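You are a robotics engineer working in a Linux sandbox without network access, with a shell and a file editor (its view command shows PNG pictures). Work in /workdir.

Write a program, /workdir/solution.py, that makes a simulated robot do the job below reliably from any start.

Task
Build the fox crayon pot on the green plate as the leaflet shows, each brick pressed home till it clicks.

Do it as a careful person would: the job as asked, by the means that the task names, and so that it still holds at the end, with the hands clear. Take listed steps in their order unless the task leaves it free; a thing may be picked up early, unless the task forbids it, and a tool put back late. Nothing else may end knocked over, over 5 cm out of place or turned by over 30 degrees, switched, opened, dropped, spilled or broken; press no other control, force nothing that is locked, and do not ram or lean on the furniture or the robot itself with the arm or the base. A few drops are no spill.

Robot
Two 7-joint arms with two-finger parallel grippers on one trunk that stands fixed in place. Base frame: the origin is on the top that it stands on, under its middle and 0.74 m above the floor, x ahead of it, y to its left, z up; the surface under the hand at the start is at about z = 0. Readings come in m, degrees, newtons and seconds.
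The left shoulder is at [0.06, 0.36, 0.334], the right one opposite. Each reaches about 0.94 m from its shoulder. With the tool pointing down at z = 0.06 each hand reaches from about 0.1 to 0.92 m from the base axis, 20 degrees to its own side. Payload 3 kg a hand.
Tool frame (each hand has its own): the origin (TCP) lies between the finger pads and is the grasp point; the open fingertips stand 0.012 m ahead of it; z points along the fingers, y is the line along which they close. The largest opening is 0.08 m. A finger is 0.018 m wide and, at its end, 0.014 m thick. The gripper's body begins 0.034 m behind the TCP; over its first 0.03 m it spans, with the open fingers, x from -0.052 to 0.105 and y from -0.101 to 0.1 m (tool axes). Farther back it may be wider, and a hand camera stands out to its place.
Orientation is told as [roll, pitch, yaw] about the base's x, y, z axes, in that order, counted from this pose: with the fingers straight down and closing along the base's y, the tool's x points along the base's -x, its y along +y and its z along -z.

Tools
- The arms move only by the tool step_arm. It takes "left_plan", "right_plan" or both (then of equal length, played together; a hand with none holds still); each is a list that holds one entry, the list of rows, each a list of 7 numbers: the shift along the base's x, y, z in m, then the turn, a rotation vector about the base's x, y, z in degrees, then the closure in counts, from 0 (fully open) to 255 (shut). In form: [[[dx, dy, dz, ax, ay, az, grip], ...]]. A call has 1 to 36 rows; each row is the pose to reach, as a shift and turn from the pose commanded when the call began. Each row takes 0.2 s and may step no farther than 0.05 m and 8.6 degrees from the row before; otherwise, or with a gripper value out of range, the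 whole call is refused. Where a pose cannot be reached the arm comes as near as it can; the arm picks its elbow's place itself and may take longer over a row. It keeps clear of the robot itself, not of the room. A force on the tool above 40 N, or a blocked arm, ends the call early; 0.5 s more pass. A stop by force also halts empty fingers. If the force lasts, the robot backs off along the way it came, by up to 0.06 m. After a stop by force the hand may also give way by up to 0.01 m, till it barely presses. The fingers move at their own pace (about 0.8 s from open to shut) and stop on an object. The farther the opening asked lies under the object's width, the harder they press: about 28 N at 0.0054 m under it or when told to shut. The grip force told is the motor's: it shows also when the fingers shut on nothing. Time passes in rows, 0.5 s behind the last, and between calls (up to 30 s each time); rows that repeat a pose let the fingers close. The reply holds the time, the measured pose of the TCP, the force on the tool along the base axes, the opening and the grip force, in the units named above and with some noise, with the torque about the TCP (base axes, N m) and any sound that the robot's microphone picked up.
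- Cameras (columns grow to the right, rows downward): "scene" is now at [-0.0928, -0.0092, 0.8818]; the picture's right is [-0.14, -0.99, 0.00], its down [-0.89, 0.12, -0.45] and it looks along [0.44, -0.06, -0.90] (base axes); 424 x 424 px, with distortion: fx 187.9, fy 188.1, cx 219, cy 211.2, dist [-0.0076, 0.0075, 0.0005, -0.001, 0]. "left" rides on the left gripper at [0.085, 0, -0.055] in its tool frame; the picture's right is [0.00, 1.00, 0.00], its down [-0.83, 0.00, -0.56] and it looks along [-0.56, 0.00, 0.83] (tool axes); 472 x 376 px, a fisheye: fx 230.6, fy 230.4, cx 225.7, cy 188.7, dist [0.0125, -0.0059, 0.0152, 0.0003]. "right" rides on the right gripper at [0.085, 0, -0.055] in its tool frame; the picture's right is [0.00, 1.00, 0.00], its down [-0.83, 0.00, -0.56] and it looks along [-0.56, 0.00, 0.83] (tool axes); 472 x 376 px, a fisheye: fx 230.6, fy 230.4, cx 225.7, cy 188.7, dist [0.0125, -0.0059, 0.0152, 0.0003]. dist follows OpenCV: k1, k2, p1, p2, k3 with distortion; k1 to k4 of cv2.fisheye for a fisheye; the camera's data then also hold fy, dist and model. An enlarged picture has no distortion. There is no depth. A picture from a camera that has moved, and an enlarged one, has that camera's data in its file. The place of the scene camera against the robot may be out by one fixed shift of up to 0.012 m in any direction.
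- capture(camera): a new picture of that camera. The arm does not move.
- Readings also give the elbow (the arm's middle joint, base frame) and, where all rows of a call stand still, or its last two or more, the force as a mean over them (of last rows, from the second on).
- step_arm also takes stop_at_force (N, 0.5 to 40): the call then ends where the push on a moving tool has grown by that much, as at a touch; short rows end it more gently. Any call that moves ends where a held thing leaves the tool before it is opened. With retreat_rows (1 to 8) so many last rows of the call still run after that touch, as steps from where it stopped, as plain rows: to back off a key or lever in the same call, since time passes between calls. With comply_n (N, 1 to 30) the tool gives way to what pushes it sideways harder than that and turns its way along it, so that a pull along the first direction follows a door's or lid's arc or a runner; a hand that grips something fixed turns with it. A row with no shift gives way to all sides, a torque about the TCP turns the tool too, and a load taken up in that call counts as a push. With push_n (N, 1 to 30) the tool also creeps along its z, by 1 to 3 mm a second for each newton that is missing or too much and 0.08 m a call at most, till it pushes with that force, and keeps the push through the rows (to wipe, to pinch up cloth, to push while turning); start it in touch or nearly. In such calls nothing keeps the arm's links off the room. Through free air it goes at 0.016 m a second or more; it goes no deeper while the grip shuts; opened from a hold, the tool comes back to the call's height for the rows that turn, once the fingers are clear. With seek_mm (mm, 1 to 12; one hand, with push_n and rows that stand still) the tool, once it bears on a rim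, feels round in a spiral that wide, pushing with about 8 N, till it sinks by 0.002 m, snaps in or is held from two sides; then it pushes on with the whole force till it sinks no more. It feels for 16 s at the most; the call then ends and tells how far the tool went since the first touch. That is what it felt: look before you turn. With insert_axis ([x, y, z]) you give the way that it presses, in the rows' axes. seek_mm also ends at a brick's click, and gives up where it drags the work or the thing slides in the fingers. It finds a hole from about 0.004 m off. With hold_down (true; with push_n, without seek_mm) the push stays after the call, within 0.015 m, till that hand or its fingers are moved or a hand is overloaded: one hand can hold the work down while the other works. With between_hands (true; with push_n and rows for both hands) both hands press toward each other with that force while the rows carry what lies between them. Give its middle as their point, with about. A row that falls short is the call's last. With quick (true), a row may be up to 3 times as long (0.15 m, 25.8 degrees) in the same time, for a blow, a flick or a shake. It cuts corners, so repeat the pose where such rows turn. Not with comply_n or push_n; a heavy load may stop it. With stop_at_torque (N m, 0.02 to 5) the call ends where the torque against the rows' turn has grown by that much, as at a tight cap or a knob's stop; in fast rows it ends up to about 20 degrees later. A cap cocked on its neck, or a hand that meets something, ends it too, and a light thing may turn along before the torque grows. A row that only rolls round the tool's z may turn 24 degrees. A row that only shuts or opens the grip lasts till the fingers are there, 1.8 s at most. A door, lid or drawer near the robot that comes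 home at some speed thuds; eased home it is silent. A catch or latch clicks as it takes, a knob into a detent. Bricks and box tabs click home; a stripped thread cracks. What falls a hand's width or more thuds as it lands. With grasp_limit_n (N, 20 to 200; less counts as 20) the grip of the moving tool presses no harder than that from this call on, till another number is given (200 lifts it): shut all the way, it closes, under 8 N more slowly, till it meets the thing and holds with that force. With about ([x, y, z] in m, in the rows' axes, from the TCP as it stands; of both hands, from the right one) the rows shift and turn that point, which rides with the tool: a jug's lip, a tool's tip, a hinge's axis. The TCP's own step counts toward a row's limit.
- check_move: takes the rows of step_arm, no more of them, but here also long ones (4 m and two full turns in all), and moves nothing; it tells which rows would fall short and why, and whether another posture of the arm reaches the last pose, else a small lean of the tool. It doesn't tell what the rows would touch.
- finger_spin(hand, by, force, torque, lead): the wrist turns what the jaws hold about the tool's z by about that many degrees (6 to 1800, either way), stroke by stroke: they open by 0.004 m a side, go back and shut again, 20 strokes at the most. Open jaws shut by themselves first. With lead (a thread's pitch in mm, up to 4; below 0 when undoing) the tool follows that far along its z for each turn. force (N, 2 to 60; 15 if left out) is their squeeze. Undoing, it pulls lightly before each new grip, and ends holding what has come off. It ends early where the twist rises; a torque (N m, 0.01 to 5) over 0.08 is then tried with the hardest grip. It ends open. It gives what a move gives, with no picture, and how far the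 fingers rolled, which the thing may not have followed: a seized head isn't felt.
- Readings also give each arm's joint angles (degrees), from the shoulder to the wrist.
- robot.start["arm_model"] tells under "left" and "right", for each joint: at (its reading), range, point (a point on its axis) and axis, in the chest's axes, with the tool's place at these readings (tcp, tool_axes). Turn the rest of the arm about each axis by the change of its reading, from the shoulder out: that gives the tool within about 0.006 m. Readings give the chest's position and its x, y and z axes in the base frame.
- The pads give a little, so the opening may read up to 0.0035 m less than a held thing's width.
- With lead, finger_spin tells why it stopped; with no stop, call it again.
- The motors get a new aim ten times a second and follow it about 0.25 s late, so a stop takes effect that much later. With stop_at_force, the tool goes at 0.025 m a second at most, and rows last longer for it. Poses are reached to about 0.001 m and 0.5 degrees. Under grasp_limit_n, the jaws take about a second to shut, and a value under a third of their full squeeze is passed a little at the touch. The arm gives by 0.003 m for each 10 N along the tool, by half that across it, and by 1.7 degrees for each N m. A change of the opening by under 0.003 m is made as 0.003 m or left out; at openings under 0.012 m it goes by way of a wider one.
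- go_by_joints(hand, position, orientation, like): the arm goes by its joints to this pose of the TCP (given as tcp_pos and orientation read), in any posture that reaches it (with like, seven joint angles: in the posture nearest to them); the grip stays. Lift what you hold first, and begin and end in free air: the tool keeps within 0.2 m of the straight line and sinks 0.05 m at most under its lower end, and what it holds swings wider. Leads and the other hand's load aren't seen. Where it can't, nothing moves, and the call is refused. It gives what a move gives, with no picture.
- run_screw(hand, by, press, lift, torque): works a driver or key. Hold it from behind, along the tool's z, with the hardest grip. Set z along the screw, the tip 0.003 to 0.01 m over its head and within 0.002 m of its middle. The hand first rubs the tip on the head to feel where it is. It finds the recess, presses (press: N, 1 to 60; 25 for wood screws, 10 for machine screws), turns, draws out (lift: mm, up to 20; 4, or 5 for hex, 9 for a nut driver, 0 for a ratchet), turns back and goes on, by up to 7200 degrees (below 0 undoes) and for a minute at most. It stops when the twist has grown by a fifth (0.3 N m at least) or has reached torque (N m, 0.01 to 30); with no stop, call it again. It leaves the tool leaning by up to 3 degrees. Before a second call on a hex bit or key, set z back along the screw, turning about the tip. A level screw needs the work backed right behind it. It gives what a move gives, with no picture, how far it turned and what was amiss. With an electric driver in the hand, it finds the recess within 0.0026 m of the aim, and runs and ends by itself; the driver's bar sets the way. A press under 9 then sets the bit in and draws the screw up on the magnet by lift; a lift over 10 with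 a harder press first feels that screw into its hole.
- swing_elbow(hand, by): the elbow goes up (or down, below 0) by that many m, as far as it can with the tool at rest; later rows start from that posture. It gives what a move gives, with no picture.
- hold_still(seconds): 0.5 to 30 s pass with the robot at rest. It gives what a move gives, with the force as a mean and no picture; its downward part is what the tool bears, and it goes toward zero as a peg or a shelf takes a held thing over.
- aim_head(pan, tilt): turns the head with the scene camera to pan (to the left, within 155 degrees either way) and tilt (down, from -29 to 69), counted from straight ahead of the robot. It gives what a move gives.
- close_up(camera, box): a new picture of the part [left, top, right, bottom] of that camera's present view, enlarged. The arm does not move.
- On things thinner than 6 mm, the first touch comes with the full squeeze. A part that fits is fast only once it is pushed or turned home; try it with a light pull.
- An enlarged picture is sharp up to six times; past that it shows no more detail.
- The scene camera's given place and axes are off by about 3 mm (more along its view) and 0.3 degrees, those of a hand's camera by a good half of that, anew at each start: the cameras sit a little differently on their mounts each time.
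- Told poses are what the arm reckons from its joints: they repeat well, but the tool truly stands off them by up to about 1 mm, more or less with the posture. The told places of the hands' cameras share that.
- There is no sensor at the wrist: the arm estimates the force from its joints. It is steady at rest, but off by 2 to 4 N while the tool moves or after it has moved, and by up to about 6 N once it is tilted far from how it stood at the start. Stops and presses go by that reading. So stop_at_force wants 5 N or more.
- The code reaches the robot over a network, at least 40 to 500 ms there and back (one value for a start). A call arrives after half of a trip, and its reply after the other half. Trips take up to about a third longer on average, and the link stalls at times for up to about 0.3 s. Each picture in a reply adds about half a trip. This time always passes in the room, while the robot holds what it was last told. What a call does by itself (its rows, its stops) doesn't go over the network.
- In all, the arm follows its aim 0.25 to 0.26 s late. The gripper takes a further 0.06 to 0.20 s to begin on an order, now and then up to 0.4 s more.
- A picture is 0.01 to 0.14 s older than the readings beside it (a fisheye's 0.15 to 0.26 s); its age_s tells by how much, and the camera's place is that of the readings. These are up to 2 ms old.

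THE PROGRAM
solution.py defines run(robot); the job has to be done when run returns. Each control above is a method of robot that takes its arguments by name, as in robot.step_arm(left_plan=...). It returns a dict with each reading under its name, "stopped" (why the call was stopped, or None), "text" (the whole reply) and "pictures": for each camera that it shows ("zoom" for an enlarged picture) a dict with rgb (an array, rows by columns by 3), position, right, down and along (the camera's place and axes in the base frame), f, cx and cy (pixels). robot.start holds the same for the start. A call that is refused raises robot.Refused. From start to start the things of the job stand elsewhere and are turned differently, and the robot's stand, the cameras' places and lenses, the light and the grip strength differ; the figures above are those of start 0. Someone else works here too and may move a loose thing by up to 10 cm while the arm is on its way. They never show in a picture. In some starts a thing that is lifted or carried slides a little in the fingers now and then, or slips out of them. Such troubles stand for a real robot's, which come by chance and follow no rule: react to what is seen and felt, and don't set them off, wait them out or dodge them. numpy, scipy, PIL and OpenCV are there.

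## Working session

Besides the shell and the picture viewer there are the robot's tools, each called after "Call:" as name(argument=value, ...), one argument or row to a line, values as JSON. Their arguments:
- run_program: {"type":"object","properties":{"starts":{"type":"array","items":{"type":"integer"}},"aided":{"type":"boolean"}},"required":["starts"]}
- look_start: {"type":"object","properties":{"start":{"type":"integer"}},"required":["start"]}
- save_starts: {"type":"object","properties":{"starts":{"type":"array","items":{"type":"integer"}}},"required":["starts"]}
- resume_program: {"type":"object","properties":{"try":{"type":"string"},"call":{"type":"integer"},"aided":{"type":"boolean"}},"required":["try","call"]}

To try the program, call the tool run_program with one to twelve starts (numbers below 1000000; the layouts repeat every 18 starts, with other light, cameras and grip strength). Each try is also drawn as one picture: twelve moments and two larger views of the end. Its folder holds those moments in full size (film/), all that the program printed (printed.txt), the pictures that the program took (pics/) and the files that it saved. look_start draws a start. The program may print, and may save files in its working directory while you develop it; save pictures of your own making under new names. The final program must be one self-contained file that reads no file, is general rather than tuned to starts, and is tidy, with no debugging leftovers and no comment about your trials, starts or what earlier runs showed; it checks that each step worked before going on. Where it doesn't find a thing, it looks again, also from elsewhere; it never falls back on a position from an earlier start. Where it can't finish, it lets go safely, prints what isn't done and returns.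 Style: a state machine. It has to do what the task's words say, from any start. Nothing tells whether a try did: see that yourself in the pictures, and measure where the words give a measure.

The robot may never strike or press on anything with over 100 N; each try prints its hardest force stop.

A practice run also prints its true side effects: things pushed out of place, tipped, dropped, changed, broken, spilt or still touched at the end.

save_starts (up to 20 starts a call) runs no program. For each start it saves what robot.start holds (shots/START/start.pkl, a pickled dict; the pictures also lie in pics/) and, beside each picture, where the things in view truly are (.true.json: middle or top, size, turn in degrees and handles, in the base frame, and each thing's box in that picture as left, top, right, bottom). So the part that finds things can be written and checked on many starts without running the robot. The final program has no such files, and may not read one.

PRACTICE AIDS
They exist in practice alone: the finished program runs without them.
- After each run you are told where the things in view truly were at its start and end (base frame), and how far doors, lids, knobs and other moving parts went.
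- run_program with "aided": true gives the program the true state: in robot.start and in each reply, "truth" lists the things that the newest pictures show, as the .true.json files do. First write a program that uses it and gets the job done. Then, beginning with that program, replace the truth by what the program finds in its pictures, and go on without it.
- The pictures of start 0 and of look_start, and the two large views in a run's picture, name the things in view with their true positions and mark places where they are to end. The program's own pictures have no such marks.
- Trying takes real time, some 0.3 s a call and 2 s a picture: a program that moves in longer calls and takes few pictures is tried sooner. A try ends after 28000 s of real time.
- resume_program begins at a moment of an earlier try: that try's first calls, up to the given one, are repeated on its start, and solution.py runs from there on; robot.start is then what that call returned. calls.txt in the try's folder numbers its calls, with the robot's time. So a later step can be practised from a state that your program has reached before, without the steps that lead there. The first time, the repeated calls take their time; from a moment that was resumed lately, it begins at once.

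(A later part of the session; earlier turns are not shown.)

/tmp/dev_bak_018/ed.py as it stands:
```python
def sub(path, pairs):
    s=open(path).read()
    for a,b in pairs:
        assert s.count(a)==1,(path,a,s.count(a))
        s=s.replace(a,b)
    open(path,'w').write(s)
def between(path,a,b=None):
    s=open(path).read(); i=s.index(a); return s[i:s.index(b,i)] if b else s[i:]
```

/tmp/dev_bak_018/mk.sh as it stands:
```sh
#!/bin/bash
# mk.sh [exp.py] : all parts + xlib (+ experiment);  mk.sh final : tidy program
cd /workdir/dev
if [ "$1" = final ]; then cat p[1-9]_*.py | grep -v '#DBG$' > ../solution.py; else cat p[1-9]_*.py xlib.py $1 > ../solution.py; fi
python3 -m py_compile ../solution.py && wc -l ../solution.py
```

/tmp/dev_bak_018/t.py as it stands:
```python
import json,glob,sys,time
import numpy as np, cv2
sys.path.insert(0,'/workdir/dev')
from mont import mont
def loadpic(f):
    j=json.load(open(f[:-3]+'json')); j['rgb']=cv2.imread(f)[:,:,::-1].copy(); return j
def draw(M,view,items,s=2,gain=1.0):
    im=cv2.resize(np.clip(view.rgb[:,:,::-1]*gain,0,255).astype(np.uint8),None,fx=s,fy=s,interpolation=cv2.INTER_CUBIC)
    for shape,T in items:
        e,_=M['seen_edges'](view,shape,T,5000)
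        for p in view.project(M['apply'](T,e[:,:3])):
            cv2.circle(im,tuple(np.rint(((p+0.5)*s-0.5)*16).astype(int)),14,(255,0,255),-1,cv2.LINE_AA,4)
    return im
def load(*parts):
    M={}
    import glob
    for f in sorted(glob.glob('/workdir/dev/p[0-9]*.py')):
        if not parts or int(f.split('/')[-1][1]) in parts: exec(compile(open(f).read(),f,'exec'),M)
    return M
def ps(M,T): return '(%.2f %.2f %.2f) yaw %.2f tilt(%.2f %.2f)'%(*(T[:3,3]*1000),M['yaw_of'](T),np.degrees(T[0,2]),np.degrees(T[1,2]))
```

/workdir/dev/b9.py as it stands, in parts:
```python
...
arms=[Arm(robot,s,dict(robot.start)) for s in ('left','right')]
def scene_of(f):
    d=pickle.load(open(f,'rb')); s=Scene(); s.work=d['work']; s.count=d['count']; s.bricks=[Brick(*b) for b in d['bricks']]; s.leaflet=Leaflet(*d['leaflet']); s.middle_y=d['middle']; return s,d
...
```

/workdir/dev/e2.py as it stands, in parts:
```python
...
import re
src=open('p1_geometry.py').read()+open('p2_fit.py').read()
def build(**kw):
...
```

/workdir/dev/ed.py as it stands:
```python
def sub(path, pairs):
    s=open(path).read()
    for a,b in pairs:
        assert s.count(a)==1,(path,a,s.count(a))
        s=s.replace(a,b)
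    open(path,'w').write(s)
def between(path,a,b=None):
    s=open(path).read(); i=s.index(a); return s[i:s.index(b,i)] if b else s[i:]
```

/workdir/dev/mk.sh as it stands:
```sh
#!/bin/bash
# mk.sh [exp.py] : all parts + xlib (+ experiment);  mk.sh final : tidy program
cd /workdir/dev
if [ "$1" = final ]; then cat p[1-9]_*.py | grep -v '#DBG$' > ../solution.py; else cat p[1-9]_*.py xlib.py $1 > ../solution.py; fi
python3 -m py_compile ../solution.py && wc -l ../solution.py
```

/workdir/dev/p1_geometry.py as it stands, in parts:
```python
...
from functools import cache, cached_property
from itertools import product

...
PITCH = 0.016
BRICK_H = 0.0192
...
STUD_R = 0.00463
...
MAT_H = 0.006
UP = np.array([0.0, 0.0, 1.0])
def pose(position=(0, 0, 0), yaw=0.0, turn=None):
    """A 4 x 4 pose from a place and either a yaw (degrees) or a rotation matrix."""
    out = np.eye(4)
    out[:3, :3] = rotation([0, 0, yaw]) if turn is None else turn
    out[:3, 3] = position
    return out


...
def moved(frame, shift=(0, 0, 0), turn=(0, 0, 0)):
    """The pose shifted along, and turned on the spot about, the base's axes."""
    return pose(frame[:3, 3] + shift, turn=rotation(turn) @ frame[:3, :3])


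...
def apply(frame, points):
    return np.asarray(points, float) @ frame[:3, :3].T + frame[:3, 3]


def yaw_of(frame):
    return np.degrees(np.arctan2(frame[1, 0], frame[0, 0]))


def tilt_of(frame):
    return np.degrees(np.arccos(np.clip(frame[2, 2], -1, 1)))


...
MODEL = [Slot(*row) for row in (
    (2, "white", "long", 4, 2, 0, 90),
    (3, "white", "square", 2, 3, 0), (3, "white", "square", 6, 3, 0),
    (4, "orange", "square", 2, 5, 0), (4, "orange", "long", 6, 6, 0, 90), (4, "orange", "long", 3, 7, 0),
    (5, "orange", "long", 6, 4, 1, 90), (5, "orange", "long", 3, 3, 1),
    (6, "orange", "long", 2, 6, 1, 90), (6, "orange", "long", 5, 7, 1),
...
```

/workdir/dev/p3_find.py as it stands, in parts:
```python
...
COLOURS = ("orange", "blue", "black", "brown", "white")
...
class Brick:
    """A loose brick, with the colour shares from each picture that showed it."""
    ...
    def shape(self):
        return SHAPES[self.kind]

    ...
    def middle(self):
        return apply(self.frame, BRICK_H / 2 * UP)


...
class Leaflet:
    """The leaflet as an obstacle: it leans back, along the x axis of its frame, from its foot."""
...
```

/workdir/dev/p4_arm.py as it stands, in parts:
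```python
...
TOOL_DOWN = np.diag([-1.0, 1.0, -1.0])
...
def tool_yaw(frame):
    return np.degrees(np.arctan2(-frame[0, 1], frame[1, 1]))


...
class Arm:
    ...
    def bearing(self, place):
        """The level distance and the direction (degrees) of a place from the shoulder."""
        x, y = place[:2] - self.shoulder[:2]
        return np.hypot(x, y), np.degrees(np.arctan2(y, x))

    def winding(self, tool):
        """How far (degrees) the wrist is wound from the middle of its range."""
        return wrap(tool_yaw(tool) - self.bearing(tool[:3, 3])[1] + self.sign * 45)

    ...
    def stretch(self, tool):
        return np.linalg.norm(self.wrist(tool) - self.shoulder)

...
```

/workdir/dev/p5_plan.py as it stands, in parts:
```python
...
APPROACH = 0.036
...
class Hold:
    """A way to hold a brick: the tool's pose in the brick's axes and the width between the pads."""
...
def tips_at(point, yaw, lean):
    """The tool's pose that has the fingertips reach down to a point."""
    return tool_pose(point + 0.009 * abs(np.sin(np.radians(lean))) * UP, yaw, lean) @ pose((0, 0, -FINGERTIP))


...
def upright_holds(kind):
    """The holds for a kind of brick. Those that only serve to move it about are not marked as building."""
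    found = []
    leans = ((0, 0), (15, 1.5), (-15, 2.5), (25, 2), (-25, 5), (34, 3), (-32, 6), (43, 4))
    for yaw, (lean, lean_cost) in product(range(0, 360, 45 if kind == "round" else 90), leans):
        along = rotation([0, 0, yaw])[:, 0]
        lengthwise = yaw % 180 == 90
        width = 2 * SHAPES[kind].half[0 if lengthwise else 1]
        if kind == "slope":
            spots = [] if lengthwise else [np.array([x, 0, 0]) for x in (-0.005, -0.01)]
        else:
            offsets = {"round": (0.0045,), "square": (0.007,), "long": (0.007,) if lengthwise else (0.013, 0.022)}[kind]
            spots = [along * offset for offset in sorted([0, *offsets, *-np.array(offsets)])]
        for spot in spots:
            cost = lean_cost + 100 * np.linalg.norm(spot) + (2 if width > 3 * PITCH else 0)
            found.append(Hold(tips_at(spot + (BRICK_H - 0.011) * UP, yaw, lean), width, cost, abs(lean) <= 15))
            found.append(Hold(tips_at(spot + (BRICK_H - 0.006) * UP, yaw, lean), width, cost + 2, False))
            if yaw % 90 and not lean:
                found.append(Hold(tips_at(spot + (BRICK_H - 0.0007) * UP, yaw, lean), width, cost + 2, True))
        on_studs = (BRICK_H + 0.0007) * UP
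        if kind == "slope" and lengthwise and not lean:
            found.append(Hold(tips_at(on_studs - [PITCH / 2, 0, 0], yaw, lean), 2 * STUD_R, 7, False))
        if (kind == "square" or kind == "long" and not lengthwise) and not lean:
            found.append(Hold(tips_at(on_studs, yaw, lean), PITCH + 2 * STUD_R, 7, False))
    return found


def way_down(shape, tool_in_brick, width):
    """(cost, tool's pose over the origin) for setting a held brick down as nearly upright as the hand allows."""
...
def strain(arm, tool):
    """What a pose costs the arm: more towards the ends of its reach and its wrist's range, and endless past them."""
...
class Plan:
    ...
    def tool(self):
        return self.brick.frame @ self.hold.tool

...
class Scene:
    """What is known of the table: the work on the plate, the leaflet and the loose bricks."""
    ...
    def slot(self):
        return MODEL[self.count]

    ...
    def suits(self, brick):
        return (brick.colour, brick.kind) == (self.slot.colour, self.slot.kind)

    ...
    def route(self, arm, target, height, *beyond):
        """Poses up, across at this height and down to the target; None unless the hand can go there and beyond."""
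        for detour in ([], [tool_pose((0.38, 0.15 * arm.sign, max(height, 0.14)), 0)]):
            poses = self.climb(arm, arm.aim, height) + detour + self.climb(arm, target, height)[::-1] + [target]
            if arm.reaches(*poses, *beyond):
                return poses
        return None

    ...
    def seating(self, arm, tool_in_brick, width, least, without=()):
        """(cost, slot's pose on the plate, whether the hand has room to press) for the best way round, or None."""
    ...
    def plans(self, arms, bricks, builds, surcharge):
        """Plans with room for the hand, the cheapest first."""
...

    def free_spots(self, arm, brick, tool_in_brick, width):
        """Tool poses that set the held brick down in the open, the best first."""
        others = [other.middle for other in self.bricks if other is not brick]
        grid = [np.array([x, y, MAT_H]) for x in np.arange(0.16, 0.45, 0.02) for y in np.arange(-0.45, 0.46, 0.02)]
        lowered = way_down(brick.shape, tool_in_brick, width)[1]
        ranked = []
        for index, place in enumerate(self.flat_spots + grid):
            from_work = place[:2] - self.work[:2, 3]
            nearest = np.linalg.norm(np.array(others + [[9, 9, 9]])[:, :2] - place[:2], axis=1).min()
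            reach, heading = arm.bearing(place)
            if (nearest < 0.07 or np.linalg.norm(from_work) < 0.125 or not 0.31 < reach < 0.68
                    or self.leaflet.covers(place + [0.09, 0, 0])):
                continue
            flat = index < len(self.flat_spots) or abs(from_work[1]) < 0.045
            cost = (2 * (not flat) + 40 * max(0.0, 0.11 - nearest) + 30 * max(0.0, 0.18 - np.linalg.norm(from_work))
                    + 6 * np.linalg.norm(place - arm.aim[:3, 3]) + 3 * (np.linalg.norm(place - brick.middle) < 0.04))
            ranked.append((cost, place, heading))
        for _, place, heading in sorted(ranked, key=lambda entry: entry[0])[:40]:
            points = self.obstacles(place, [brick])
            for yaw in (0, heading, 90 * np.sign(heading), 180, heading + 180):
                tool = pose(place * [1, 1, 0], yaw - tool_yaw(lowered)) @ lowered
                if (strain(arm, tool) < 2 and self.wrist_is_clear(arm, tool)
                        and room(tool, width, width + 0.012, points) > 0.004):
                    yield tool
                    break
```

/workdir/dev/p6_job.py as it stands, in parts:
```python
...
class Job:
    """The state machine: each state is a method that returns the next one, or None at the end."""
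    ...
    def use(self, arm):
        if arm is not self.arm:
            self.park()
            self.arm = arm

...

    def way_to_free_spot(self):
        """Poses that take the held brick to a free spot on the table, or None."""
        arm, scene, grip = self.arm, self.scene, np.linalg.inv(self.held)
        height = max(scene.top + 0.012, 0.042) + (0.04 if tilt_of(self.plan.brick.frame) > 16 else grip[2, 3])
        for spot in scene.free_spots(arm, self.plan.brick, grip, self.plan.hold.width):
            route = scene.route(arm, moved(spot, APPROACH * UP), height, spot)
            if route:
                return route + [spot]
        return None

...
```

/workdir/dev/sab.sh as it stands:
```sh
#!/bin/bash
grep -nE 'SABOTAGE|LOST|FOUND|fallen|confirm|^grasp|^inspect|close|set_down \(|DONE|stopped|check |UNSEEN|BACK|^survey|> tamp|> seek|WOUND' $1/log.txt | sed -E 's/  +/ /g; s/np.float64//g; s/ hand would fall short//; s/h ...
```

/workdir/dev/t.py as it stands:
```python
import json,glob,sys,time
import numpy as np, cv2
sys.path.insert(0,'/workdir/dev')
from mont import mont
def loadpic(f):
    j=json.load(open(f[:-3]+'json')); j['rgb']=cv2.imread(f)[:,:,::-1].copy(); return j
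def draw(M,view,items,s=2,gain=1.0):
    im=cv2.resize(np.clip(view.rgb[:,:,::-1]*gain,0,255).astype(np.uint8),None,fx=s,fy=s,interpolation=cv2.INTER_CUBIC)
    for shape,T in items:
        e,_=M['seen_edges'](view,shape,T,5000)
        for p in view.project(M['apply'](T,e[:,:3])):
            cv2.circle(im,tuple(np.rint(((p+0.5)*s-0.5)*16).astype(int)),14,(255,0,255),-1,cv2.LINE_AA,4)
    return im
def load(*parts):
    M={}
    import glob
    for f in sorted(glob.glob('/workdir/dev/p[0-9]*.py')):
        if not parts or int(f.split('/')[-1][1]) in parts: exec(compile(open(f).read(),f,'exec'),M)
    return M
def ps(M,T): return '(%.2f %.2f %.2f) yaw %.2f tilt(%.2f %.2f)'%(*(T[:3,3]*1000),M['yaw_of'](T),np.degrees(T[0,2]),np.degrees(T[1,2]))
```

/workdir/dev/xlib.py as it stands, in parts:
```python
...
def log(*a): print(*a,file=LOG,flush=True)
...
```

View /workdir/runs/028_start39/film.png

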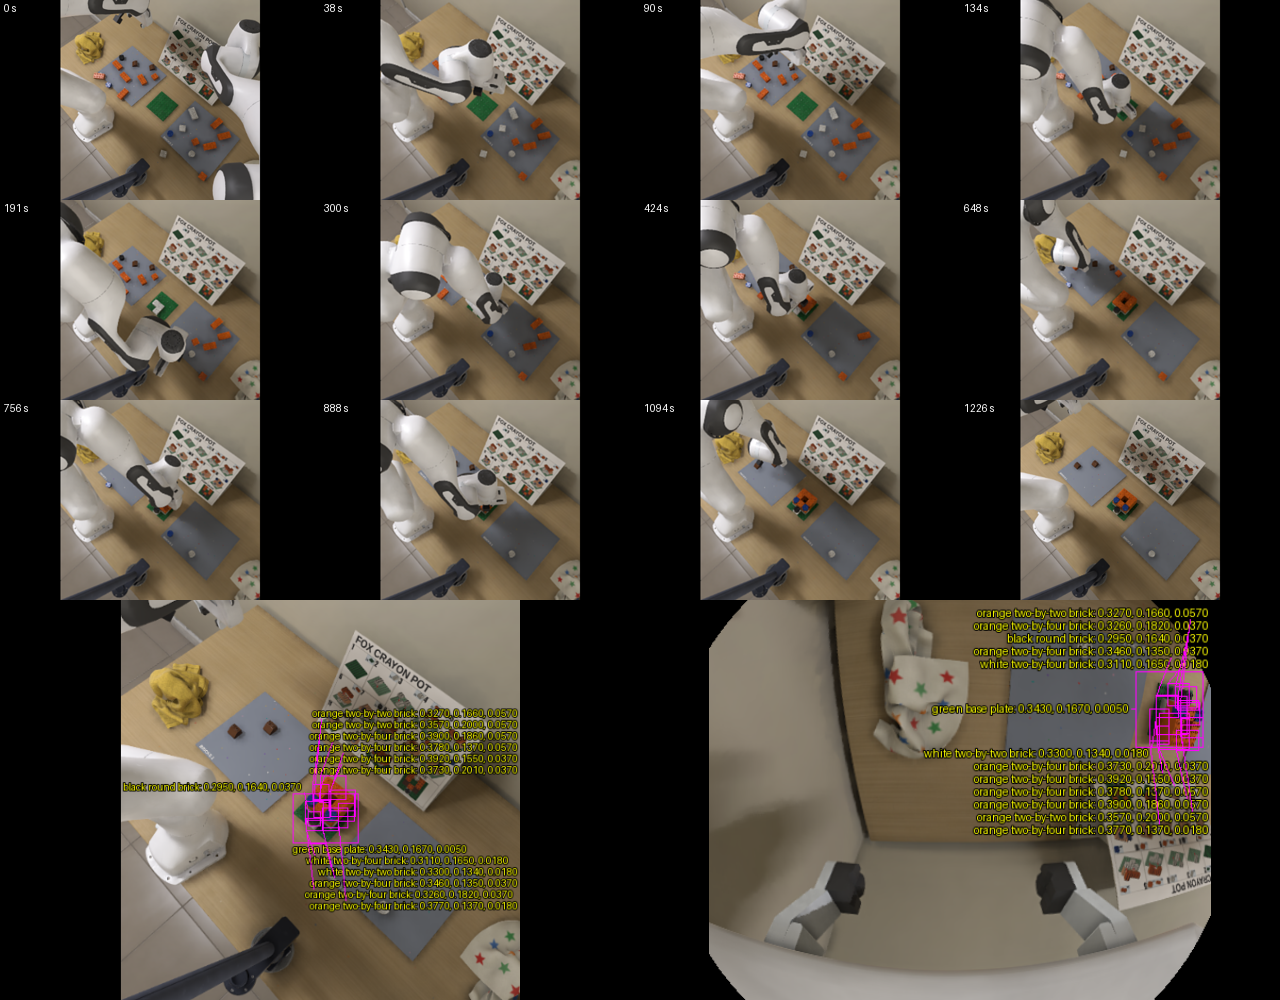

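```bash
cd /workdir/runs/028_start39; ls | head; ls pics | tail -5; wc -l calls.txt; tail -150 calls.txt | cut -c1-200 | head -90
```

```text
calls.txt
film
film.png
pics
printed.txt
solution.py
799_zoom.png
803_zoom.json
803_zoom.png
816_zoom.json
816_zoom.png
759 calls.txt
610 1007.5 s step_arm
611 1007.9 s check_move
612 1010.4 s step_arm
613 1012.0 s go_by_joints
614 1012.3 s close_up
615 1013.4 s check_move
616 1013.8 s check_move
617 1015.8 s step_arm
618 1016.2 s close_up
619 1016.8 s check_move
620 1019.6 s step_arm
621 1021.5 s step_arm
622 1021.9 s check_move
623 1024.8 s step_arm
624 1027.5 s step_arm
625 1028.8 s step_arm
626 1030.7 s step_arm
627 1031.0 s check_move
628 1033.3 s step_arm
629 1033.7 s close_up
630 1034.7 s check_move
631 1035.0 s check_move
632 1039.3 s step_arm
633 1043.0 s step_arm
634 1043.4 s close_up
635 1044.0 s check_move
636 1046.8 s step_arm
637 1048.7 s step_arm
638 1049.1 s check_move
639 1051.1 s step_arm
640 1052.5 s step_arm
641 1054.2 s step_arm
642 1054.6 s check_move
643 1059.4 s step_arm
644 1062.7 s step_arm
645 1064.6 s go_by_joints
646 1065.0 s close_up
647 1066.2 s check_move
648 1067.8 s step_arm
649 1068.2 s close_up
650 1069.2 s check_move
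651 1069.6 s check_move
652 1071.5 s step_arm
653 1071.8 s close_up
654 1072.5 s check_move
655 1075.2 s step_arm
656 1077.2 s step_arm
657 1077.5 s check_move
658 1080.6 s step_arm
659 1083.3 s step_arm
660 1084.6 s step_arm
661 1086.5 s step_arm
662 1086.9 s check_move
663 1089.3 s step_arm
664 1089.7 s close_up
665 1090.7 s check_move
666 1091.1 s check_move
667 1093.2 s step_arm
668 1093.5 s close_up
669 1094.2 s check_move
670 1097.0 s step_arm
671 1098.4 s step_arm
672 1098.8 s check_move
673 1101.7 s step_arm
674 1104.4 s step_arm
675 1105.8 s step_arm
676 1107.7 s step_arm
677 1108.1 s check_move
678 1110.4 s step_arm
679 1110.8 s close_up
680 1111.8 s check_move
681 1112.2 s check_move
682 1114.1 s step_arm
683 1114.4 s close_up
684 1115.1 s check_move
685 1117.8 s step_arm
686 1119.3 s step_arm
687 1119.7 s check_move
688 1122.6 s step_arm
689 1125.3 s step_arm
690 1126.8 s step_arm
691 1128.6 s step_arm
692 1129.0 s check_move
693 1131.5 s step_arm
694 1133.3 s go_by_joints
695 1133.6 s close_up
696 1134.7 s check_move
697 1135.1 s check_move
698 1137.2 s step_arm
699 1137.6 s close_up
```

```bash
cd /workdir/dev; export OMP_NUM_THREADS=1; grep -nE "slope" ../runs/019_start3/log.txt | grep -E "grasp|DONE|inspect" | cut -c1-170; cat > b12.py <<'E'
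from b9 import *
s,d=scene_of(sorted(glob.glob('/workdir/runs/027_start21/*.pkl'))[-1])
s.work=pose((0.343,0.167,0),-86); s.count=17
s.bricks=[Brick('slope',pose(p,y),0.9,[np.eye(5)[3]]) for p,y in (((0.413,0.476,0.006),139.2),((0.469,0.385,0.006),144.8))]
for a in arms:
    for h in upright_holds('slope'):
        if h.builds:
            T=s.work@s.slot.frame@h.tool
            w=s.seating(a,h.tool,h.width,0.0013,s.bricks)
            print(a.side,ps(M,h.tool@pose(turn=TOOL_DOWN)),'seat wind %.0f stretch %.3f strain %.1f'%(a.winding(T),a.stretch(T),strain(a,T)),w and (round(w[0],1),w[2]),'| pick',[(round(a.winding(b.frame@h.tool)),round(strain(a,b.frame@h.tool),1)) for b in s.bricks])
print(next(s.plans(arms,s.bricks,True,lambda a,b:0),None))
E
python3 b12.py | sed 's/np.float64//g'
```

```text
left (-5.00 0.00 20.20) yaw 0.00 tilt(0.00 0.00) seat wind -10 stretch 0.224 strain 0.1 ((0.1), True) | pick [(167, inf), (-173, inf)]
left (-10.00 0.00 20.20) yaw 0.00 tilt(0.00 0.00) seat wind -11 stretch 0.221 strain 0.3 ((0.3), True) | pick [(167, inf), (-173, inf)]
left (-1.89 0.00 22.12) yaw 0.00 tilt(14.83 0.00) seat wind -10 stretch 0.259 strain 0.0 ((0.0), True) | pick [(166, inf), (-174, inf)]
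left (-6.89 0.00 22.12) yaw 0.00 tilt(14.83 0.00) seat wind -11 stretch 0.255 strain 0.0 ((0.0), True) | pick [(167, inf), (-173, inf)]
left (-8.11 0.00 22.12) yaw 0.00 tilt(-14.83 0.00) seat wind -11 stretch 0.200 strain 1.5 ((1.5), True) | pick [(167, inf), (-173, inf)]
left (-13.11 0.00 22.12) yaw 0.00 tilt(-14.83 0.00) seat wind -12 stretch 0.198 strain 1.6 ((1.6), True) | pick [(168, inf), (-173, inf)]
left (-5.00 0.00 20.20) yaw 180.00 tilt(0.00 0.00) seat wind 170 stretch 0.224 strain inf None | pick [(-13, (0.0)), (7, (0.0))]
left (-10.00 0.00 20.20) yaw 180.00 tilt(0.00 0.00) seat wind 169 stretch 0.221 strain inf None | pick [(-13, (0.0)), (7, (0.0))]
left (-8.11 0.00 22.12) yaw 180.00 tilt(-14.83 0.00) seat wind 169 stretch 0.200 strain inf None | pick [(-13, (0.0)), (7, (0.0))]
left (-13.11 0.00 22.12) yaw 180.00 tilt(-14.83 0.00) seat wind 168 stretch 0.198 strain inf None | pick [(-12, (0.0)), (7, (0.0))]
left (-1.89 -0.00 22.12) yaw 180.00 tilt(14.83 -0.00) seat wind 170 stretch 0.259 strain inf None | pick [(-14, (0.0)), (6, (0.0))]
left (-6.89 -0.00 22.12) yaw 180.00 tilt(14.83 -0.00) seat wind 169 stretch 0.255 strain inf None | pick [(-13, (0.0)), (7, (0.0))]
right (-5.00 0.00 20.20) yaw 0.00 tilt(0.00 0.00) seat wind 164 stretch 0.536 strain inf None | pick [(27, inf), (39, inf)]
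right (-10.00 0.00 20.20) yaw 0.00 tilt(0.00 0.00) seat wind 164 stretch 0.540 strain inf None | pick [(28, inf), (39, inf)]
right (-1.89 0.00 22.12) yaw 0.00 tilt(14.83 0.00) seat wind 164 stretch 0.492 strain inf None | pick [(27, inf), (39, inf)]
right (-6.89 0.00 22.12) yaw 0.00 tilt(14.83 0.00) seat wind 164 stretch 0.496 strain inf None | pick [(28, inf), (39, inf)]
right (-8.11 0.00 22.12) yaw 0.00 tilt(-14.83 0.00) seat wind 164 stretch 0.587 strain inf None | pick [(28, inf), (39, inf)]
right (-13.11 0.00 22.12) yaw 0.00 tilt(-14.83 0.00) seat wind 164 stretch 0.591 strain inf None | pick [(28, inf), (39, inf)]
right (-5.00 0.00 20.20) yaw 180.00 tilt(0.00 0.00) seat wind -16 stretch 0.536 strain 0.0 ((0.0), True) | pick [(-153, inf), (-141, inf)]
right (-10.00 0.00 20.20) yaw 180.00 tilt(0.00 0.00) seat wind -16 stretch 0.540 strain 0.0 ((0.0), True) | pick [(-152, inf), (-141, inf)]
right (-8.11 0.00 22.12) yaw 180.00 tilt(-14.83 0.00) seat wind -16 stretch 0.587 strain 1.1 ((1.1), True) | pick [(-152, inf), (-141, inf)]
right (-13.11 0.00 22.12) yaw 180.00 tilt(-14.83 0.00) seat wind -16 stretch 0.591 strain 1.2 ((1.2), True) | pick [(-152, inf), (-141, inf)]
right (-1.89 -0.00 22.12) yaw 180.00 tilt(14.83 -0.00) seat wind -16 stretch 0.492 strain 0.0 ((0.0), True) | pick [(-153, inf), (-141, inf)]
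right (-6.89 -0.00 22.12) yaw 180.00 tilt(14.83 -0.00) seat wind -16 stretch 0.496 strain 0.0 ((0.0), True) | pick [(-152, inf), (-141, inf)]
None
```

```bash
cd /workdir/dev; export OMP_NUM_THREADS=1; python3 - <<'E'
from ed import *
sub('p5_plan.py',[
(between('p5_plan.py','    def free_spots(self','        others = [other.middle'),'''    def can_build_from(self, arms, brick, frame):
        """Whether the brick could with ease go straight on to the model if it lay in this pose."""
        plans = self.plans(arms, [Brick(brick.kind, frame, brick.score, brick.shares)], True, lambda *_: 0)
        return any(strain(plan.arm, plan.tool) < 1.5 for plan in islice(plans, 3))

    def free_spots(self, arm, brick, tool_in_brick, width):
        """Tool poses that set the held brick down in the open, the best first."""
'''),
("""            for yaw in (0, heading, 90 * np.sign(heading), 180, heading + 180):
                tool = pose(place * [1, 1, 0], yaw - tool_yaw(lowered)) @ lowered
""","""            for turn in (45, 0, 90, -45, -75, 120):
                tool = pose(place * [1, 1, 0], heading + arm.sign * (turn - 45) - tool_yaw(lowered)) @ lowered
"""),
("""                    yield tool
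                    break""","""                    yield tool"""),
])
sub('p1_geometry.py',[("from itertools import product","from itertools import chain, islice, product")])
sub('p6_job.py',[
(between('p6_job.py','    def way_to_free_spot(self):','            route = scene.route(arm, moved(spot, APPROACH'),'''    def way_to_free_spot(self):
        """Poses that take the held brick to a free spot, if possible one that it can be built from, or None."""
        arm, scene, brick, grip = self.arm, self.scene, self.plan.brick, np.linalg.inv(self.held)
        height = max(scene.top + 0.012, 0.042) + (0.04 if tilt_of(brick.frame) > 16 else grip[2, 3])
        spots = list(islice(scene.free_spots(arm, brick, grip, self.plan.hold.width), 60))
        handy = (spot for spot in spots if scene.suits(brick) and scene.can_build_from(self.arms, brick, spot @ self.held))
        for spot in chain(handy, spots):
''')])
E
python3 - <<'E'
import pickle
L=pickle.load(open('/workdir/dev/layouts.pkl','rb')); print(type(L), len(L)); k=list(L)[0] if isinstance(L,dict) else 0; print(str(L[k])[:700])
E
grep -h "^leaflet" ../runs/02[5-7]*/log.txt ../runs/019*/log.txt | sort -u | cut -c1-90; grep -h "^mount" ../runs/02[5-7]*/log.txt ../runs/019*/log.txt | awk 'NR%2==0' | cut -c1-90
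```

```text
<class 'dict'> 8
[('long', 'orange', array([[-7.33249694e-01, -6.79949199e-01, -3.73809086e-03,
         2.22739654e-01],
       [ 6.79933887e-01, -7.33258713e-01,  4.64418514e-03,
         2.08091015e-01],
       [-5.89879766e-03,  8.63692685e-04,  9.99982229e-01,
         3.38539692e-03],
       [ 0.00000000e+00,  0.00000000e+00,  0.00000000e+00,
         1.00000000e+00]])), ('long', 'orange', array([[ 9.74634312e-01, -2.23798667e-01, -1.45428892e-03,
         2.40631106e-01],
       [ 2.23797820e-01,  9.74635323e-01, -7.23031093e-04,
         2.86392718e-01],
       [ 1.57921475e-03,  3.79224222e-04,  9.99998681e-01,
         3.59419398e-03],
       [ 0.00000000e+00,  0.00000000e+00,  0.00000000e+00,
    
leaflet (516.45 18.98 0.00) y0.00 t(0.00 0.00) 0.23200000000000018
leaflet (519.96 -13.42 0.00) y0.00 t(0.00 0.00) 0.23200000000000018
leaflet (522.35 -26.71 0.00) y2.00 t(0.00 0.00) 0.23400000000000018
leaflet (524.64 169.52 0.00) y-2.00 t(0.00 0.00) 0.23200000000000018
leaflet (525.66 -9.17 0.00) y4.00 t(0.00 0.00) 0.23200000000000018
leaflet (527.33 -9.27 0.00) y4.00 t(0.00 0.00) 0.23200000000000018
leaflet (531.92 180.65 0.00) y1.00 t(0.00 0.00) 0.23200000000000018
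leaflet (536.81 23.39 0.00) y1.00 t(0.00 0.00) 0.23200000000000018
leaflet (536.95 23.38 0.00) y1.00 t(0.00 0.00) 0.23200000000000018
mount [ 7.4000e-01 -1.8000e-01  5.7000e-01  2.7786e+02  2.9620e+01]
mount [ -1.84   0.92   3.64 397.52 -40.47]
mount [-8.8000e-01  2.8000e-01  3.6000e-01  3.6169e+02  2.1260e+01]
mount [ -1.85   0.74   3.64 397.42 -40.63]
mount [ 1.1000e+00  3.2000e-01  1.8000e-01  3.8961e+02 -9.4000e+00]
mount [-9.000e-01  2.000e-01  3.700e-01  3.614e+02  2.154e+01]
mount [-1.0100e+00  2.9000e-01  1.1400e+00  3.4055e+02  1.6744e+02]
mount [ 6.8000e-01 -2.6000e-01  4.1000e-01  3.5858e+02  1.5936e+02]
mount [  4.72  -2.22  -2.13 359.09 -61.75]
```

```bash
cd /workdir/dev; export OMP_NUM_THREADS=1; cat > b13.py <<'E'
from b9 import *
seed=int(sys.argv[1]); 
def layout(rng):
    s=Scene(); y=rng.uniform(-0.19,0.19); s.work=pose((rng.uniform(0.27,0.41),y,0),rng.uniform(-135,-45)); s.middle_y=y
    s.leaflet=Leaflet(pose((rng.uniform(0.515,0.54),y+rng.uniform(-.02,.02),0),rng.uniform(-5,5)),0.232)
    for slot in sorted(MODEL,key=lambda q:q.kind!='long'):
        while True:
            p=np.array([rng.uniform(0.2,0.475),y+rng.choice([-1,1])*rng.uniform(0.15,0.42),0.005])
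            if rng.random()<0.05: p[0]=rng.uniform(0.1,0.2)
            sh=np.zeros(5); sh[COLOURS.index(slot.colour)]=1
            b=Brick(slot.kind,pose(p,rng.uniform(0,360)),0.9,[sh]); E=apply(b.frame,b.shape.body_edges[::3,:3])[:,:2]
            if min(a.bearing(p)[0] for a in arms)>0.148 and all(np.linalg.norm(E[:,None]-apply(o.frame,o.shape.body_edges[::3,:3])[:,:2],axis=2).min()>0.008 and np.linalg.norm(o.middle-b.middle)>0.045 for o in s.bricks): break
        assert b.colour==slot.colour
        s.bricks.append(b)
    return s
def choose(s,arm):
    wanted=[b for b in s.bricks if s.suits(b)]; places=np.array([b.middle for b in wanted])
    way=[b for b in s.bricks if b not in wanted and np.linalg.norm(places-b.middle,axis=1).min()<0.11]
    sur=lambda a,b:0.5*(a is not arm)+40*np.linalg.norm(places-b.middle,axis=1).min()
    for bricks,builds in ((wanted,True),(wanted,False),(way,False)):
        for pl in s.plans(arms,bricks,builds,sur): return pl
for it in range(seed,seed+int(sys.argv[2])):
    rng=np.random.default_rng(it); s=layout(rng); arm=arms[0]; moves=[]; t=time.time(); res='ok'
    while s.count<20 and res=='ok':
        pl=choose(s,arm)
        if pl is None: res='NO PLAN %s at %s'%(s.slot.name,[np.round(b.middle[:2],3).tolist() for b in s.bricks if s.suits(b)]); break
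        arm=pl.arm; b=pl.brick; arm.aim=pl.tool; s.bricks.remove(b); s.flat_spots.append(np.r_[b.frame[:2,3],MAT_H])
        if pl.builds:
            if s.seating(arm,pl.hold.tool,pl.hold.width,0.0003) is None: moves.append('seat%d'%s.count); pl.builds=False
            else: s.count+=1; continue
        moves.append('%d%s'%(s.count,'' if s.suits(b) else 'w'))
        spots=list(islice(s.free_spots(arm,b,pl.hold.tool,pl.hold.width),60)); held=np.linalg.inv(pl.hold.tool)
        spot=next(chain((q for q in spots if s.suits(b) and s.can_build_from(arms,b,q@held)),spots),None)
        if spot is None: res='NO SPOT %s'%s.slot.name; break
        F=spot@held; b.frame=pose((*F[:2,3],0.005),yaw_of(F)); s.bricks.append(b)
        if sum(m.rstrip('w')==str(s.count) for m in moves)>6: res='LOOP '+s.slot.name
    print(it,res,ps(M,s.work)[:32],' '.join(moves),'%.0fs'%(time.time()-t),flush=True)
E
(timeout 560 python3 b13.py 0 100 > /tmp/a.txt 2>&1 & timeout 560 python3 b13.py 1000 100 > /tmp/b.txt 2>&1; wait); cat /tmp/a.txt /tmp/b.txt | wc -l; cat /tmp/a.txt /tmp/b.txt | grep -v " ok " ; head -20 /tmp/a.txt
```

```text
200
22 NO PLAN step 11: brown slope brick at studs (6, 3) at [[0.235, -0.432]] (297.90 -50.79 0.00) yaw -127.03 15 16 4s
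24 NO PLAN step 11: brown slope brick at studs (6, 3) at [[0.241, -0.422]] (326.72 -64.50 0.00) yaw -83.27  12 15 16 4s
43 NO PLAN step 11: brown slope brick at studs (6, 3) at [[0.202, 0.318]] (276.13 57.87 0.00) yaw -133.20   2s
61 NO PLAN step 11: brown slope brick at studs (6, 3) at [[0.214, 0.338]] (378.07 -47.74 0.00) yaw -74.60  2 18w 2s
84 NO PLAN step 11: brown slope brick at studs (6, 3) at [[0.234, 0.465]] (396.03 88.20 0.00) yaw -67.56 t 16 18w 3s
1016 NO PLAN step 3: white square brick at studs (6, 3) at [[0.244, -0.305]] (331.98 -103.36 0.00) yaw -103.1 2w 2w 1s
1022 NO PLAN step 11: brown slope brick at studs (6, 3) at [[0.219, -0.459]] (398.58 -189.80 0.00) yaw -81.92  2s
1035 NO PLAN step 11: brown slope brick at studs (6, 3) at [[0.205, -0.261]] (323.22 -68.44 0.00) yaw -63.95   2s
1055 NO PLAN step 11: brown slope brick at studs (6, 3) at [[0.239, -0.283]] (282.62 113.10 0.00) yaw -82.50   2s
1087 NO PLAN step 11: brown slope brick at studs (6, 3) at [[0.246, 0.402]] (279.69 -5.53 0.00) yaw -96.78 t  2s
1092 NO PLAN step 11: brown slope brick at studs (6, 3) at [[0.114, 0.198]] (324.05 -182.32 0.00) yaw -101.2 16 17 2s
1093 NO PLAN step 11: brown slope brick at studs (6, 3) at [[0.208, 0.357]] (345.58 93.96 0.00) yaw -65.99 t  2s
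0 ok (307.77 52.05 0.00) yaw -131.31  10 17 18 3s
1 ok (403.06 4.49 0.00) yaw -122.03 t 9 12 2s
2 ok (311.79 -90.59 0.00) yaw -61.72   2s
3 ok (303.15 -157.45 0.00) yaw -62.89 12 2s
4 ok (341.59 168.36 0.00) yaw -47.14   1s
5 ok (383.11 115.90 0.00) yaw -88.62  2 2s
6 ok (318.06 14.50 0.00) yaw -101.78  12 14 18 2s
7 ok (395.61 47.54 0.00) yaw -65.19 t 2w 12 3s
8 ok (408.22 -65.75 0.00) yaw -106.32 2 17 18 2s
9 ok (310.15 140.69 0.00) yaw -80.72  12 16 2s
10 ok (299.08 173.28 0.00) yaw -60.44   1s
11 ok (339.90 -141.14 0.00) yaw -80.87 2 10 18 2s
12 ok (402.55 -94.69 0.00) yaw -117.96 2 16 2s
13 ok (389.74 138.62 0.00) yaw -62.01  12 18 2s
14 ok (320.53 125.77 0.00) yaw -71.75  12 16 3s
15 ok (384.21 73.24 0.00) yaw -104.00   2s
16 ok (330.30 25.43 0.00) yaw -126.53   2s
17 ok (292.54 131.13 0.00) yaw -84.80   2s
18 ok (370.44 -38.26 0.00) yaw -109.73 12 18 2s
19 ok (399.62 -30.26 0.00) yaw -110.35 12 2s
```

```bash
cd /workdir/dev; export OMP_NUM_THREADS=1; python3 - <<'E'
from ed import *
sub('p5_plan.py',[
("""        if kind == "slope" and lengthwise and not lean:
            found.append(Hold(tips_at(on_studs - [PITCH / 2, 0, 0], yaw, lean), 2 * STUD_R, 7, False))
""","""        if kind == "slope" and lengthwise:
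            found += [Hold(tips_at(along * offset + 0.0025 * UP, yaw, lean), width, lean_cost + 4 + 100 * abs(offset), False)
                      for offset in (0, -0.007, 0.007)]
        if kind == "slope" and lengthwise and not lean:
            found.append(Hold(tips_at(on_studs - [PITCH / 2, 0, 0], yaw, lean), 2 * STUD_R, 7, False))
""")])
sub('b13.py',[("if s.suits(b)]); break","if s.suits(b)]); print([(round(yaw_of(b.frame)),why(s,b),sorted(round(1000*np.linalg.norm(o.middle-b.middle)) for o in s.bricks)[1:3]) for b in s.bricks if s.suits(b)]); break")])
E
(timeout 560 python3 b13.py 0 220 > /tmp/a.txt 2>&1 & timeout 560 python3 b13.py 1000 220 > /tmp/b.txt 2>&1; wait); cat /tmp/a.txt /tmp/b.txt | wc -l; cat /tmp/a.txt /tmp/b.txt | grep -v " ok " | cut -c1-260
```

```text
442
[(-78, {('left', 'strain'): 228, ('left', 'room'): 27, ('left', 'head'): 3, ('right', 'strain'): 258}, [62, 189])]
205 NO PLAN step 8: orange long brick at studs (3, 7) at [[0.24, 0.398]] (301.93 155.11 0.00) yaw -60.92   1s
[(-159, {('left', 'strain'): 158, ('left', 'room'): 35, ('left', 'head'): 3, ('right', 'strain'): 160, ('right', 'room'): 33, ('right', 'head'): 3}, [49, 153])]
1016 NO PLAN step 3: white square brick at studs (6, 3) at [[0.244, -0.305]] (331.98 -103.36 0.00) yaw -103.1 2w 2w 1s
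```

```bash
cd /workdir/dev; export OMP_NUM_THREADS=1; python3 - <<'E'
from ed import *
sub('p5_plan.py',[
(between('p5_plan.py','        on_studs = (BRICK_H + 0.0007) * UP','    return found\n\n\ndef way_down'),
"""        on_studs = (BRICK_H + 0.0007) * UP
        if kind == "slope" and lengthwise:
            for offset in (0, -0.007, 0.007):
                on_lip = tips_at(along * offset + 0.0025 * UP, yaw, lean)
                found.append(Hold(on_lip, width, lean_cost + 4 + 100 * abs(offset), False))
            found.append(Hold(tips_at(on_studs - [PITCH / 2, 0, 0], yaw, lean), 2 * STUD_R, lean_cost + 8, False))
        if kind == "square" or kind == "long" and not lengthwise:
            found.append(Hold(tips_at(on_studs, yaw, lean), PITCH + 2 * STUD_R, lean_cost + 8, False))
""")])
E
(timeout 560 python3 b13.py 100 220 > /tmp/a.txt 2>&1 & timeout 560 python3 b13.py 1000 220 > /tmp/b.txt 2>&1; wait); cat /tmp/a.txt /tmp/b.txt | wc -l; cat /tmp/a.txt /tmp/b.txt | grep -v " ok " | cut -c1-260
cat > exp_hold.py <<'E'

_holds = holds
TESTS = [("slope", 0.0317, 0.016, 0), ("slope", 0.0317, 0.016, 25), ("slope", 0.0317, 0.016, 43), ("slope", 0.0317, 0.016, 15),
         ("slope", 2 * STUD_R, 1, 0), ("slope", 2 * STUD_R, 1, 25), ("square", PITCH + 2 * STUD_R, 1, 0), ("square", PITCH + 2 * STUD_R, 1, 34),
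         ("long", PITCH + 2 * STUD_R, 1, 25), ("slope", 0.0317, 0.016, 34), ("slope", 0.0317, 0.016, 25)]
N = [0]
def holds(brick):
    kind, width, top, lean = TESTS[min(N[0], len(TESTS) - 1)]
    if tilt_of(brick.frame) > 30: return _holds(brick)
    return [h for h in _holds(brick) if abs(h.width - width) < 0.0005 and h.tool[2, 3] < top + 0.004 and abs(np.degrees(np.arccos(-h.tool[2, 2])) - lean) < 1]
_set_down = Job.set_down
def set_down(self):
    log("HELD", TESTS[N[0]], "opening", self.arm.opening)
    out = _set_down(self)
    log("AFTER", out.__name__, ps(self.plan.brick.frame))
    self.last = self.plan.brick
    N[0] += 1
    self.tries.clear()
    self.plan.brick = self.last
    return self.inspect if out == self.choose else out
Job.set_down = set_down
def choose(self):
    if N[0] >= len(TESTS): return None
    scene = self.scene
    bricks = [b for b in scene.bricks if b.kind == TESTS[N[0]][0]]
    for plan in islice(scene.plans(self.arms, bricks, False, lambda a, b: 2 * (a is not self.arm) + 1 * (b not in self.fresh)), 30):
        if any(map(plan.is_like, self.barred)): continue
        self.plan = plan
        if plan.brick not in self.fresh: return self.inspect
        self.use(plan.arm)
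        if scene.route(plan.arm, moved(plan.tool, APPROACH * UP), 0.1, plan.tool): return self.grasp
        self.barred.append(plan)
    log("NO PLAN", TESTS[N[0]]); N[0] += 1
    return self.choose
Job.choose = choose
E
./mk.sh exp_hold.py
```

```text
441
[(-78, {('left', 'strain'): 242, ('left', 'room'): 27, ('left', 'head'): 3, ('right', 'strain'): 272}, [62, 189])]
205 NO PLAN step 8: orange long brick at studs (3, 7) at [[0.24, 0.398]] (301.93 155.11 0.00) yaw -60.92   1s
2083 ../solution.py
```

Call:
run_program(
  starts=[39],
)

```text
start 39: the program ran to its end; ended at 362 s after 236 calls; force stops 0; side effects: none; picture: runs/029_start39/film.png
truly, at the start (base frame, m): green base plate middle [0.34, 0.167, 0.005], turned -87.0 degrees; white two-by-four brick middle [0.424, 0.014, 0.018], turned -116.0 degrees; white two-by-two brick middle [0.322, -0.001, 0.018], turned 128.0 degrees; white two-by-two brick middle [0.16, -0.022, 0.012], turned -151.0 degrees; orange two-by-two brick middle [0.318, -0.095, 0.018], turned 159.0 degrees; orange two-by-four brick middle [0.446, -0.181, 0.018], turned -31.0 degrees; orange two-by-four brick middle [0.309, 0.445, 0.018], turned 87.0 degrees; orange two-by-four brick middle [0.353, -0.161, 0.018], turned 147.0 degrees; orange two-by-four brick middle [0.205, 0.559, 0.016], turned -55.0 degrees; orange two-by-four brick middle [0.229, 0.372, 0.018], turned 5.0 degrees; orange two-by-four brick middle [0.471, -0.111, 0.018], turned 174.0 degrees; black round brick middle [0.382, 0.564, 0.018], turned 141.0 degrees; orange two-by-two brick middle [0.434, 0.325, 0.018], turned 81.0 degrees; orange two-by-four brick middle [0.329, 0.541, 0.018], turned 87.0 degrees; orange two-by-four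 brick middle [0.368, 0.363, 0.018], turned -104.0 degrees; orange two-by-two brick middle [0.219, -0.229, 0.018], turned -85.0 degrees
truly, at the end (base frame, m): green base plate middle [0.34, 0.167, 0.005], turned -87.0 degrees; white two-by-four brick middle [0.44, 0.05, 0.018], turned -39.0 degrees; white two-by-two brick middle [0.36, -0.03, 0.018], turned -143.0 degrees; white two-by-two brick middle [0.16, -0.022, 0.012], turned -151.0 degrees; orange two-by-two brick middle [0.318, -0.095, 0.018], turned 159.0 degrees; orange two-by-four brick middle [0.446, -0.181, 0.018], turned -31.0 degrees; orange two-by-four brick middle [0.309, 0.445, 0.018], turned 88.0 degrees; orange two-by-four brick middle [0.353, -0.161, 0.018], turned 147.0 degrees; orange two-by-four brick middle [0.205, 0.559, 0.016], turned -55.0 degrees; orange two-by-four brick middle [0.229, 0.372, 0.018], turned 5.0 degrees; orange two-by-four brick middle [0.471, -0.111, 0.018], turned 174.0 degrees; black round brick middle [0.382, 0.564, 0.018], turned 141.0 degrees; orange two-by-two brick middle [0.434, 0.325, 0.018], turned 81.0 degrees; orange two-by-four brick middle [0.329, 0.541, 0.018], turned 87.0 degrees; orange two-by-four brick middle [0.368, 0.363, 0.018], turned -104.0 degrees; orange two-by-two brick middle [0.219, -0.229, 0.018], turned -85.0 degrees
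```

```bash
cd /workdir; grep -E "^grasp|HELD|AFTER|^inspect|NO PLAN|stopped|LOST|FOUND|ERROR|check" runs/029_start39/log.txt | sed -E 's/  +/ /g; s/np.float64//g' | cut -c1-150
```

```text
inspect [('brown', 'slope', '(411.15 476.58 4.65) y138.56 t(-0.22 0.85)', (0.85))]
grasp left MOVES brown slope hold (0.00 0.00 14.50) y-90.00 t(0.00 0.00) w 31.7 open 47.7 stretch 0.302 wind 75
HELD ('slope', 0.0317, 0.016, 0) opening 0.0314
AFTER choose (400.24 429.86 7.50) y101.80 t(-0.14 0.18)
inspect [('brown', 'slope', '(400.04 429.68 4.42) y101.64 t(-0.11 0.13)', (0.83))]
grasp left MOVES brown slope hold (-0.00 -5.07 17.18) y-90.00 t(-0.00 -25.00) w 31.7 open 47.7 stretch 0.370 wind 45
HELD ('slope', 0.0317, 0.016, 25) opening 0.0311
AFTER choose (411.84 476.84 7.30) y108.46 t(-0.16 -0.15)
inspect [('brown', 'slope', '(410.50 476.53 5.13) y108.38 t(0.58 0.55)', (0.83))]
NO PLAN ('slope', 0.0317, 0.016, 43)
grasp left MOVES brown slope hold (-0.00 -3.11 16.42) y-90.00 t(-0.00 -15.00) w 31.7 open 47.7 stretch 0.355 wind 45
HELD ('slope', 0.0317, 0.016, 15) opening 0.0311
AFTER choose (400.35 430.12 7.08) y101.75 t(0.04 -0.19)
inspect [('brown', 'slope', '(400.49 429.43 4.66) y102.23 t(-0.09 0.03)', (0.84))]
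grasp left MOVES brown slope hold (-8.00 0.00 31.90) y-90.00 t(0.00 0.00) w 9.3 open 25.3 stretch 0.275 wind 47
HELD ('slope', 0.00926, 1, 0) opening 0.0087
AFTER choose (411.52 476.66 6.66) y108.10 t(-0.19 0.25)
inspect [('brown', 'slope', '(410.76 476.62 4.21) y107.86 t(-0.02 -0.09)', (0.85))]
grasp left MOVES brown slope hold (-8.00 -5.07 34.58) y-90.00 t(-0.00 -25.00) w 9.3 open 25.3 stretch 0.389 wind 46
HELD ('slope', 0.00926, 1, 25) opening 0.0084
AFTER choose (401.25 429.68 6.69) y101.64 t(-0.21 0.05)
inspect [('brown', 'slope', '(401.61 429.56 4.66) y100.87 t(-0.01 0.21)', (0.85))]
inspect [('white', 'square', '(322.38 -0.99 5.66) y38.17 t(-0.45 0.48)', (0.92))]
grasp left MOVES white square hold (0.00 0.00 31.90) y180.00 t(0.00 0.00) w 25.3 open 41.3 stretch 0.367 wind -43
HELD ('square', 0.025259999999999998, 1, 0) opening 0.0248
 247.5 left [0.3295, -0.0074, 0.0743] miss 0.0 F [-0.7, 0.7, -1.1] w 0.0 stopped in row 5 (left hand): the held thing left the tool; the commanded pos
AFTER slipped (322.07 -1.13 6.41) y38.30 t(0.00 0.00)
LOST (329.38 -7.39 42.40) y57.10 t(0.22 -0.02)
inspect [('white', 'square', '(331.54 1.39 5.91) y48.30 t(-0.67 0.21)', (0.92))]
grasp left MOVES white square hold (-6.71 0.00 34.88) y180.00 t(-34.00 0.00) w 25.3 open 41.3 stretch 0.415 wind -33
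HELD ('square', 0.025259999999999998, 1, 34) opening 0.0244
AFTER choose (360.43 -30.15 6.91) y127.36 t(0.01 0.13)
inspect [('white', 'square', '(360.28 -30.22 5.84) y37.31 t(-0.40 0.51)', (0.92))]
grasp left MOVES white long hold (-5.07 0.00 34.58) y180.00 t(-25.00 0.00) w 25.3 open 41.3 stretch 0.459 wind -27
HELD ('long', 0.025259999999999998, 1, 25) opening 0.0244
AFTER choose (440.31 49.86 7.01) y140.90 t(-0.08 0.06)
inspect [('white', 'long', '(440.48 49.88 6.08) y140.36 t(-0.31 0.30)', (0.92))]
inspect [('brown', 'slope', '(401.43 429.43 4.85) y100.94 t(0.18 0.12)', (0.83))]
grasp left MOVES brown slope hold (-0.00 -6.71 17.48) y-90.00 t(-0.00 -34.00) w 31.7 open 47.7 stretch 0.409 wind 44
HELD ('slope', 0.0317, 0.016, 34) opening 0.0312
AFTER choose (411.44 476.55 6.82) y108.21 t(-0.05 0.16)
inspect [('brown', 'slope', '(411.90 476.45 4.27) y108.14 t(-0.09 -0.05)', (0.84))]
grasp left MOVES brown slope hold (-0.00 -5.07 17.18) y-90.00 t(-0.00 -25.00) w 31.7 open 47.7 stretch 0.393 wind 45
HELD ('slope', 0.0317, 0.016, 25) opening 0.0312
AFTER choose (400.68 429.25 7.00) y101.87 t(-0.14 -0.31)
inspect [('brown', 'slope', '(401.36 428.89 4.64) y101.27 t(0.20 0.09)', (0.83))]
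```

```bash
cd /workdir/dev; ./mk.sh
```

```text
2048 ../solution.py
```

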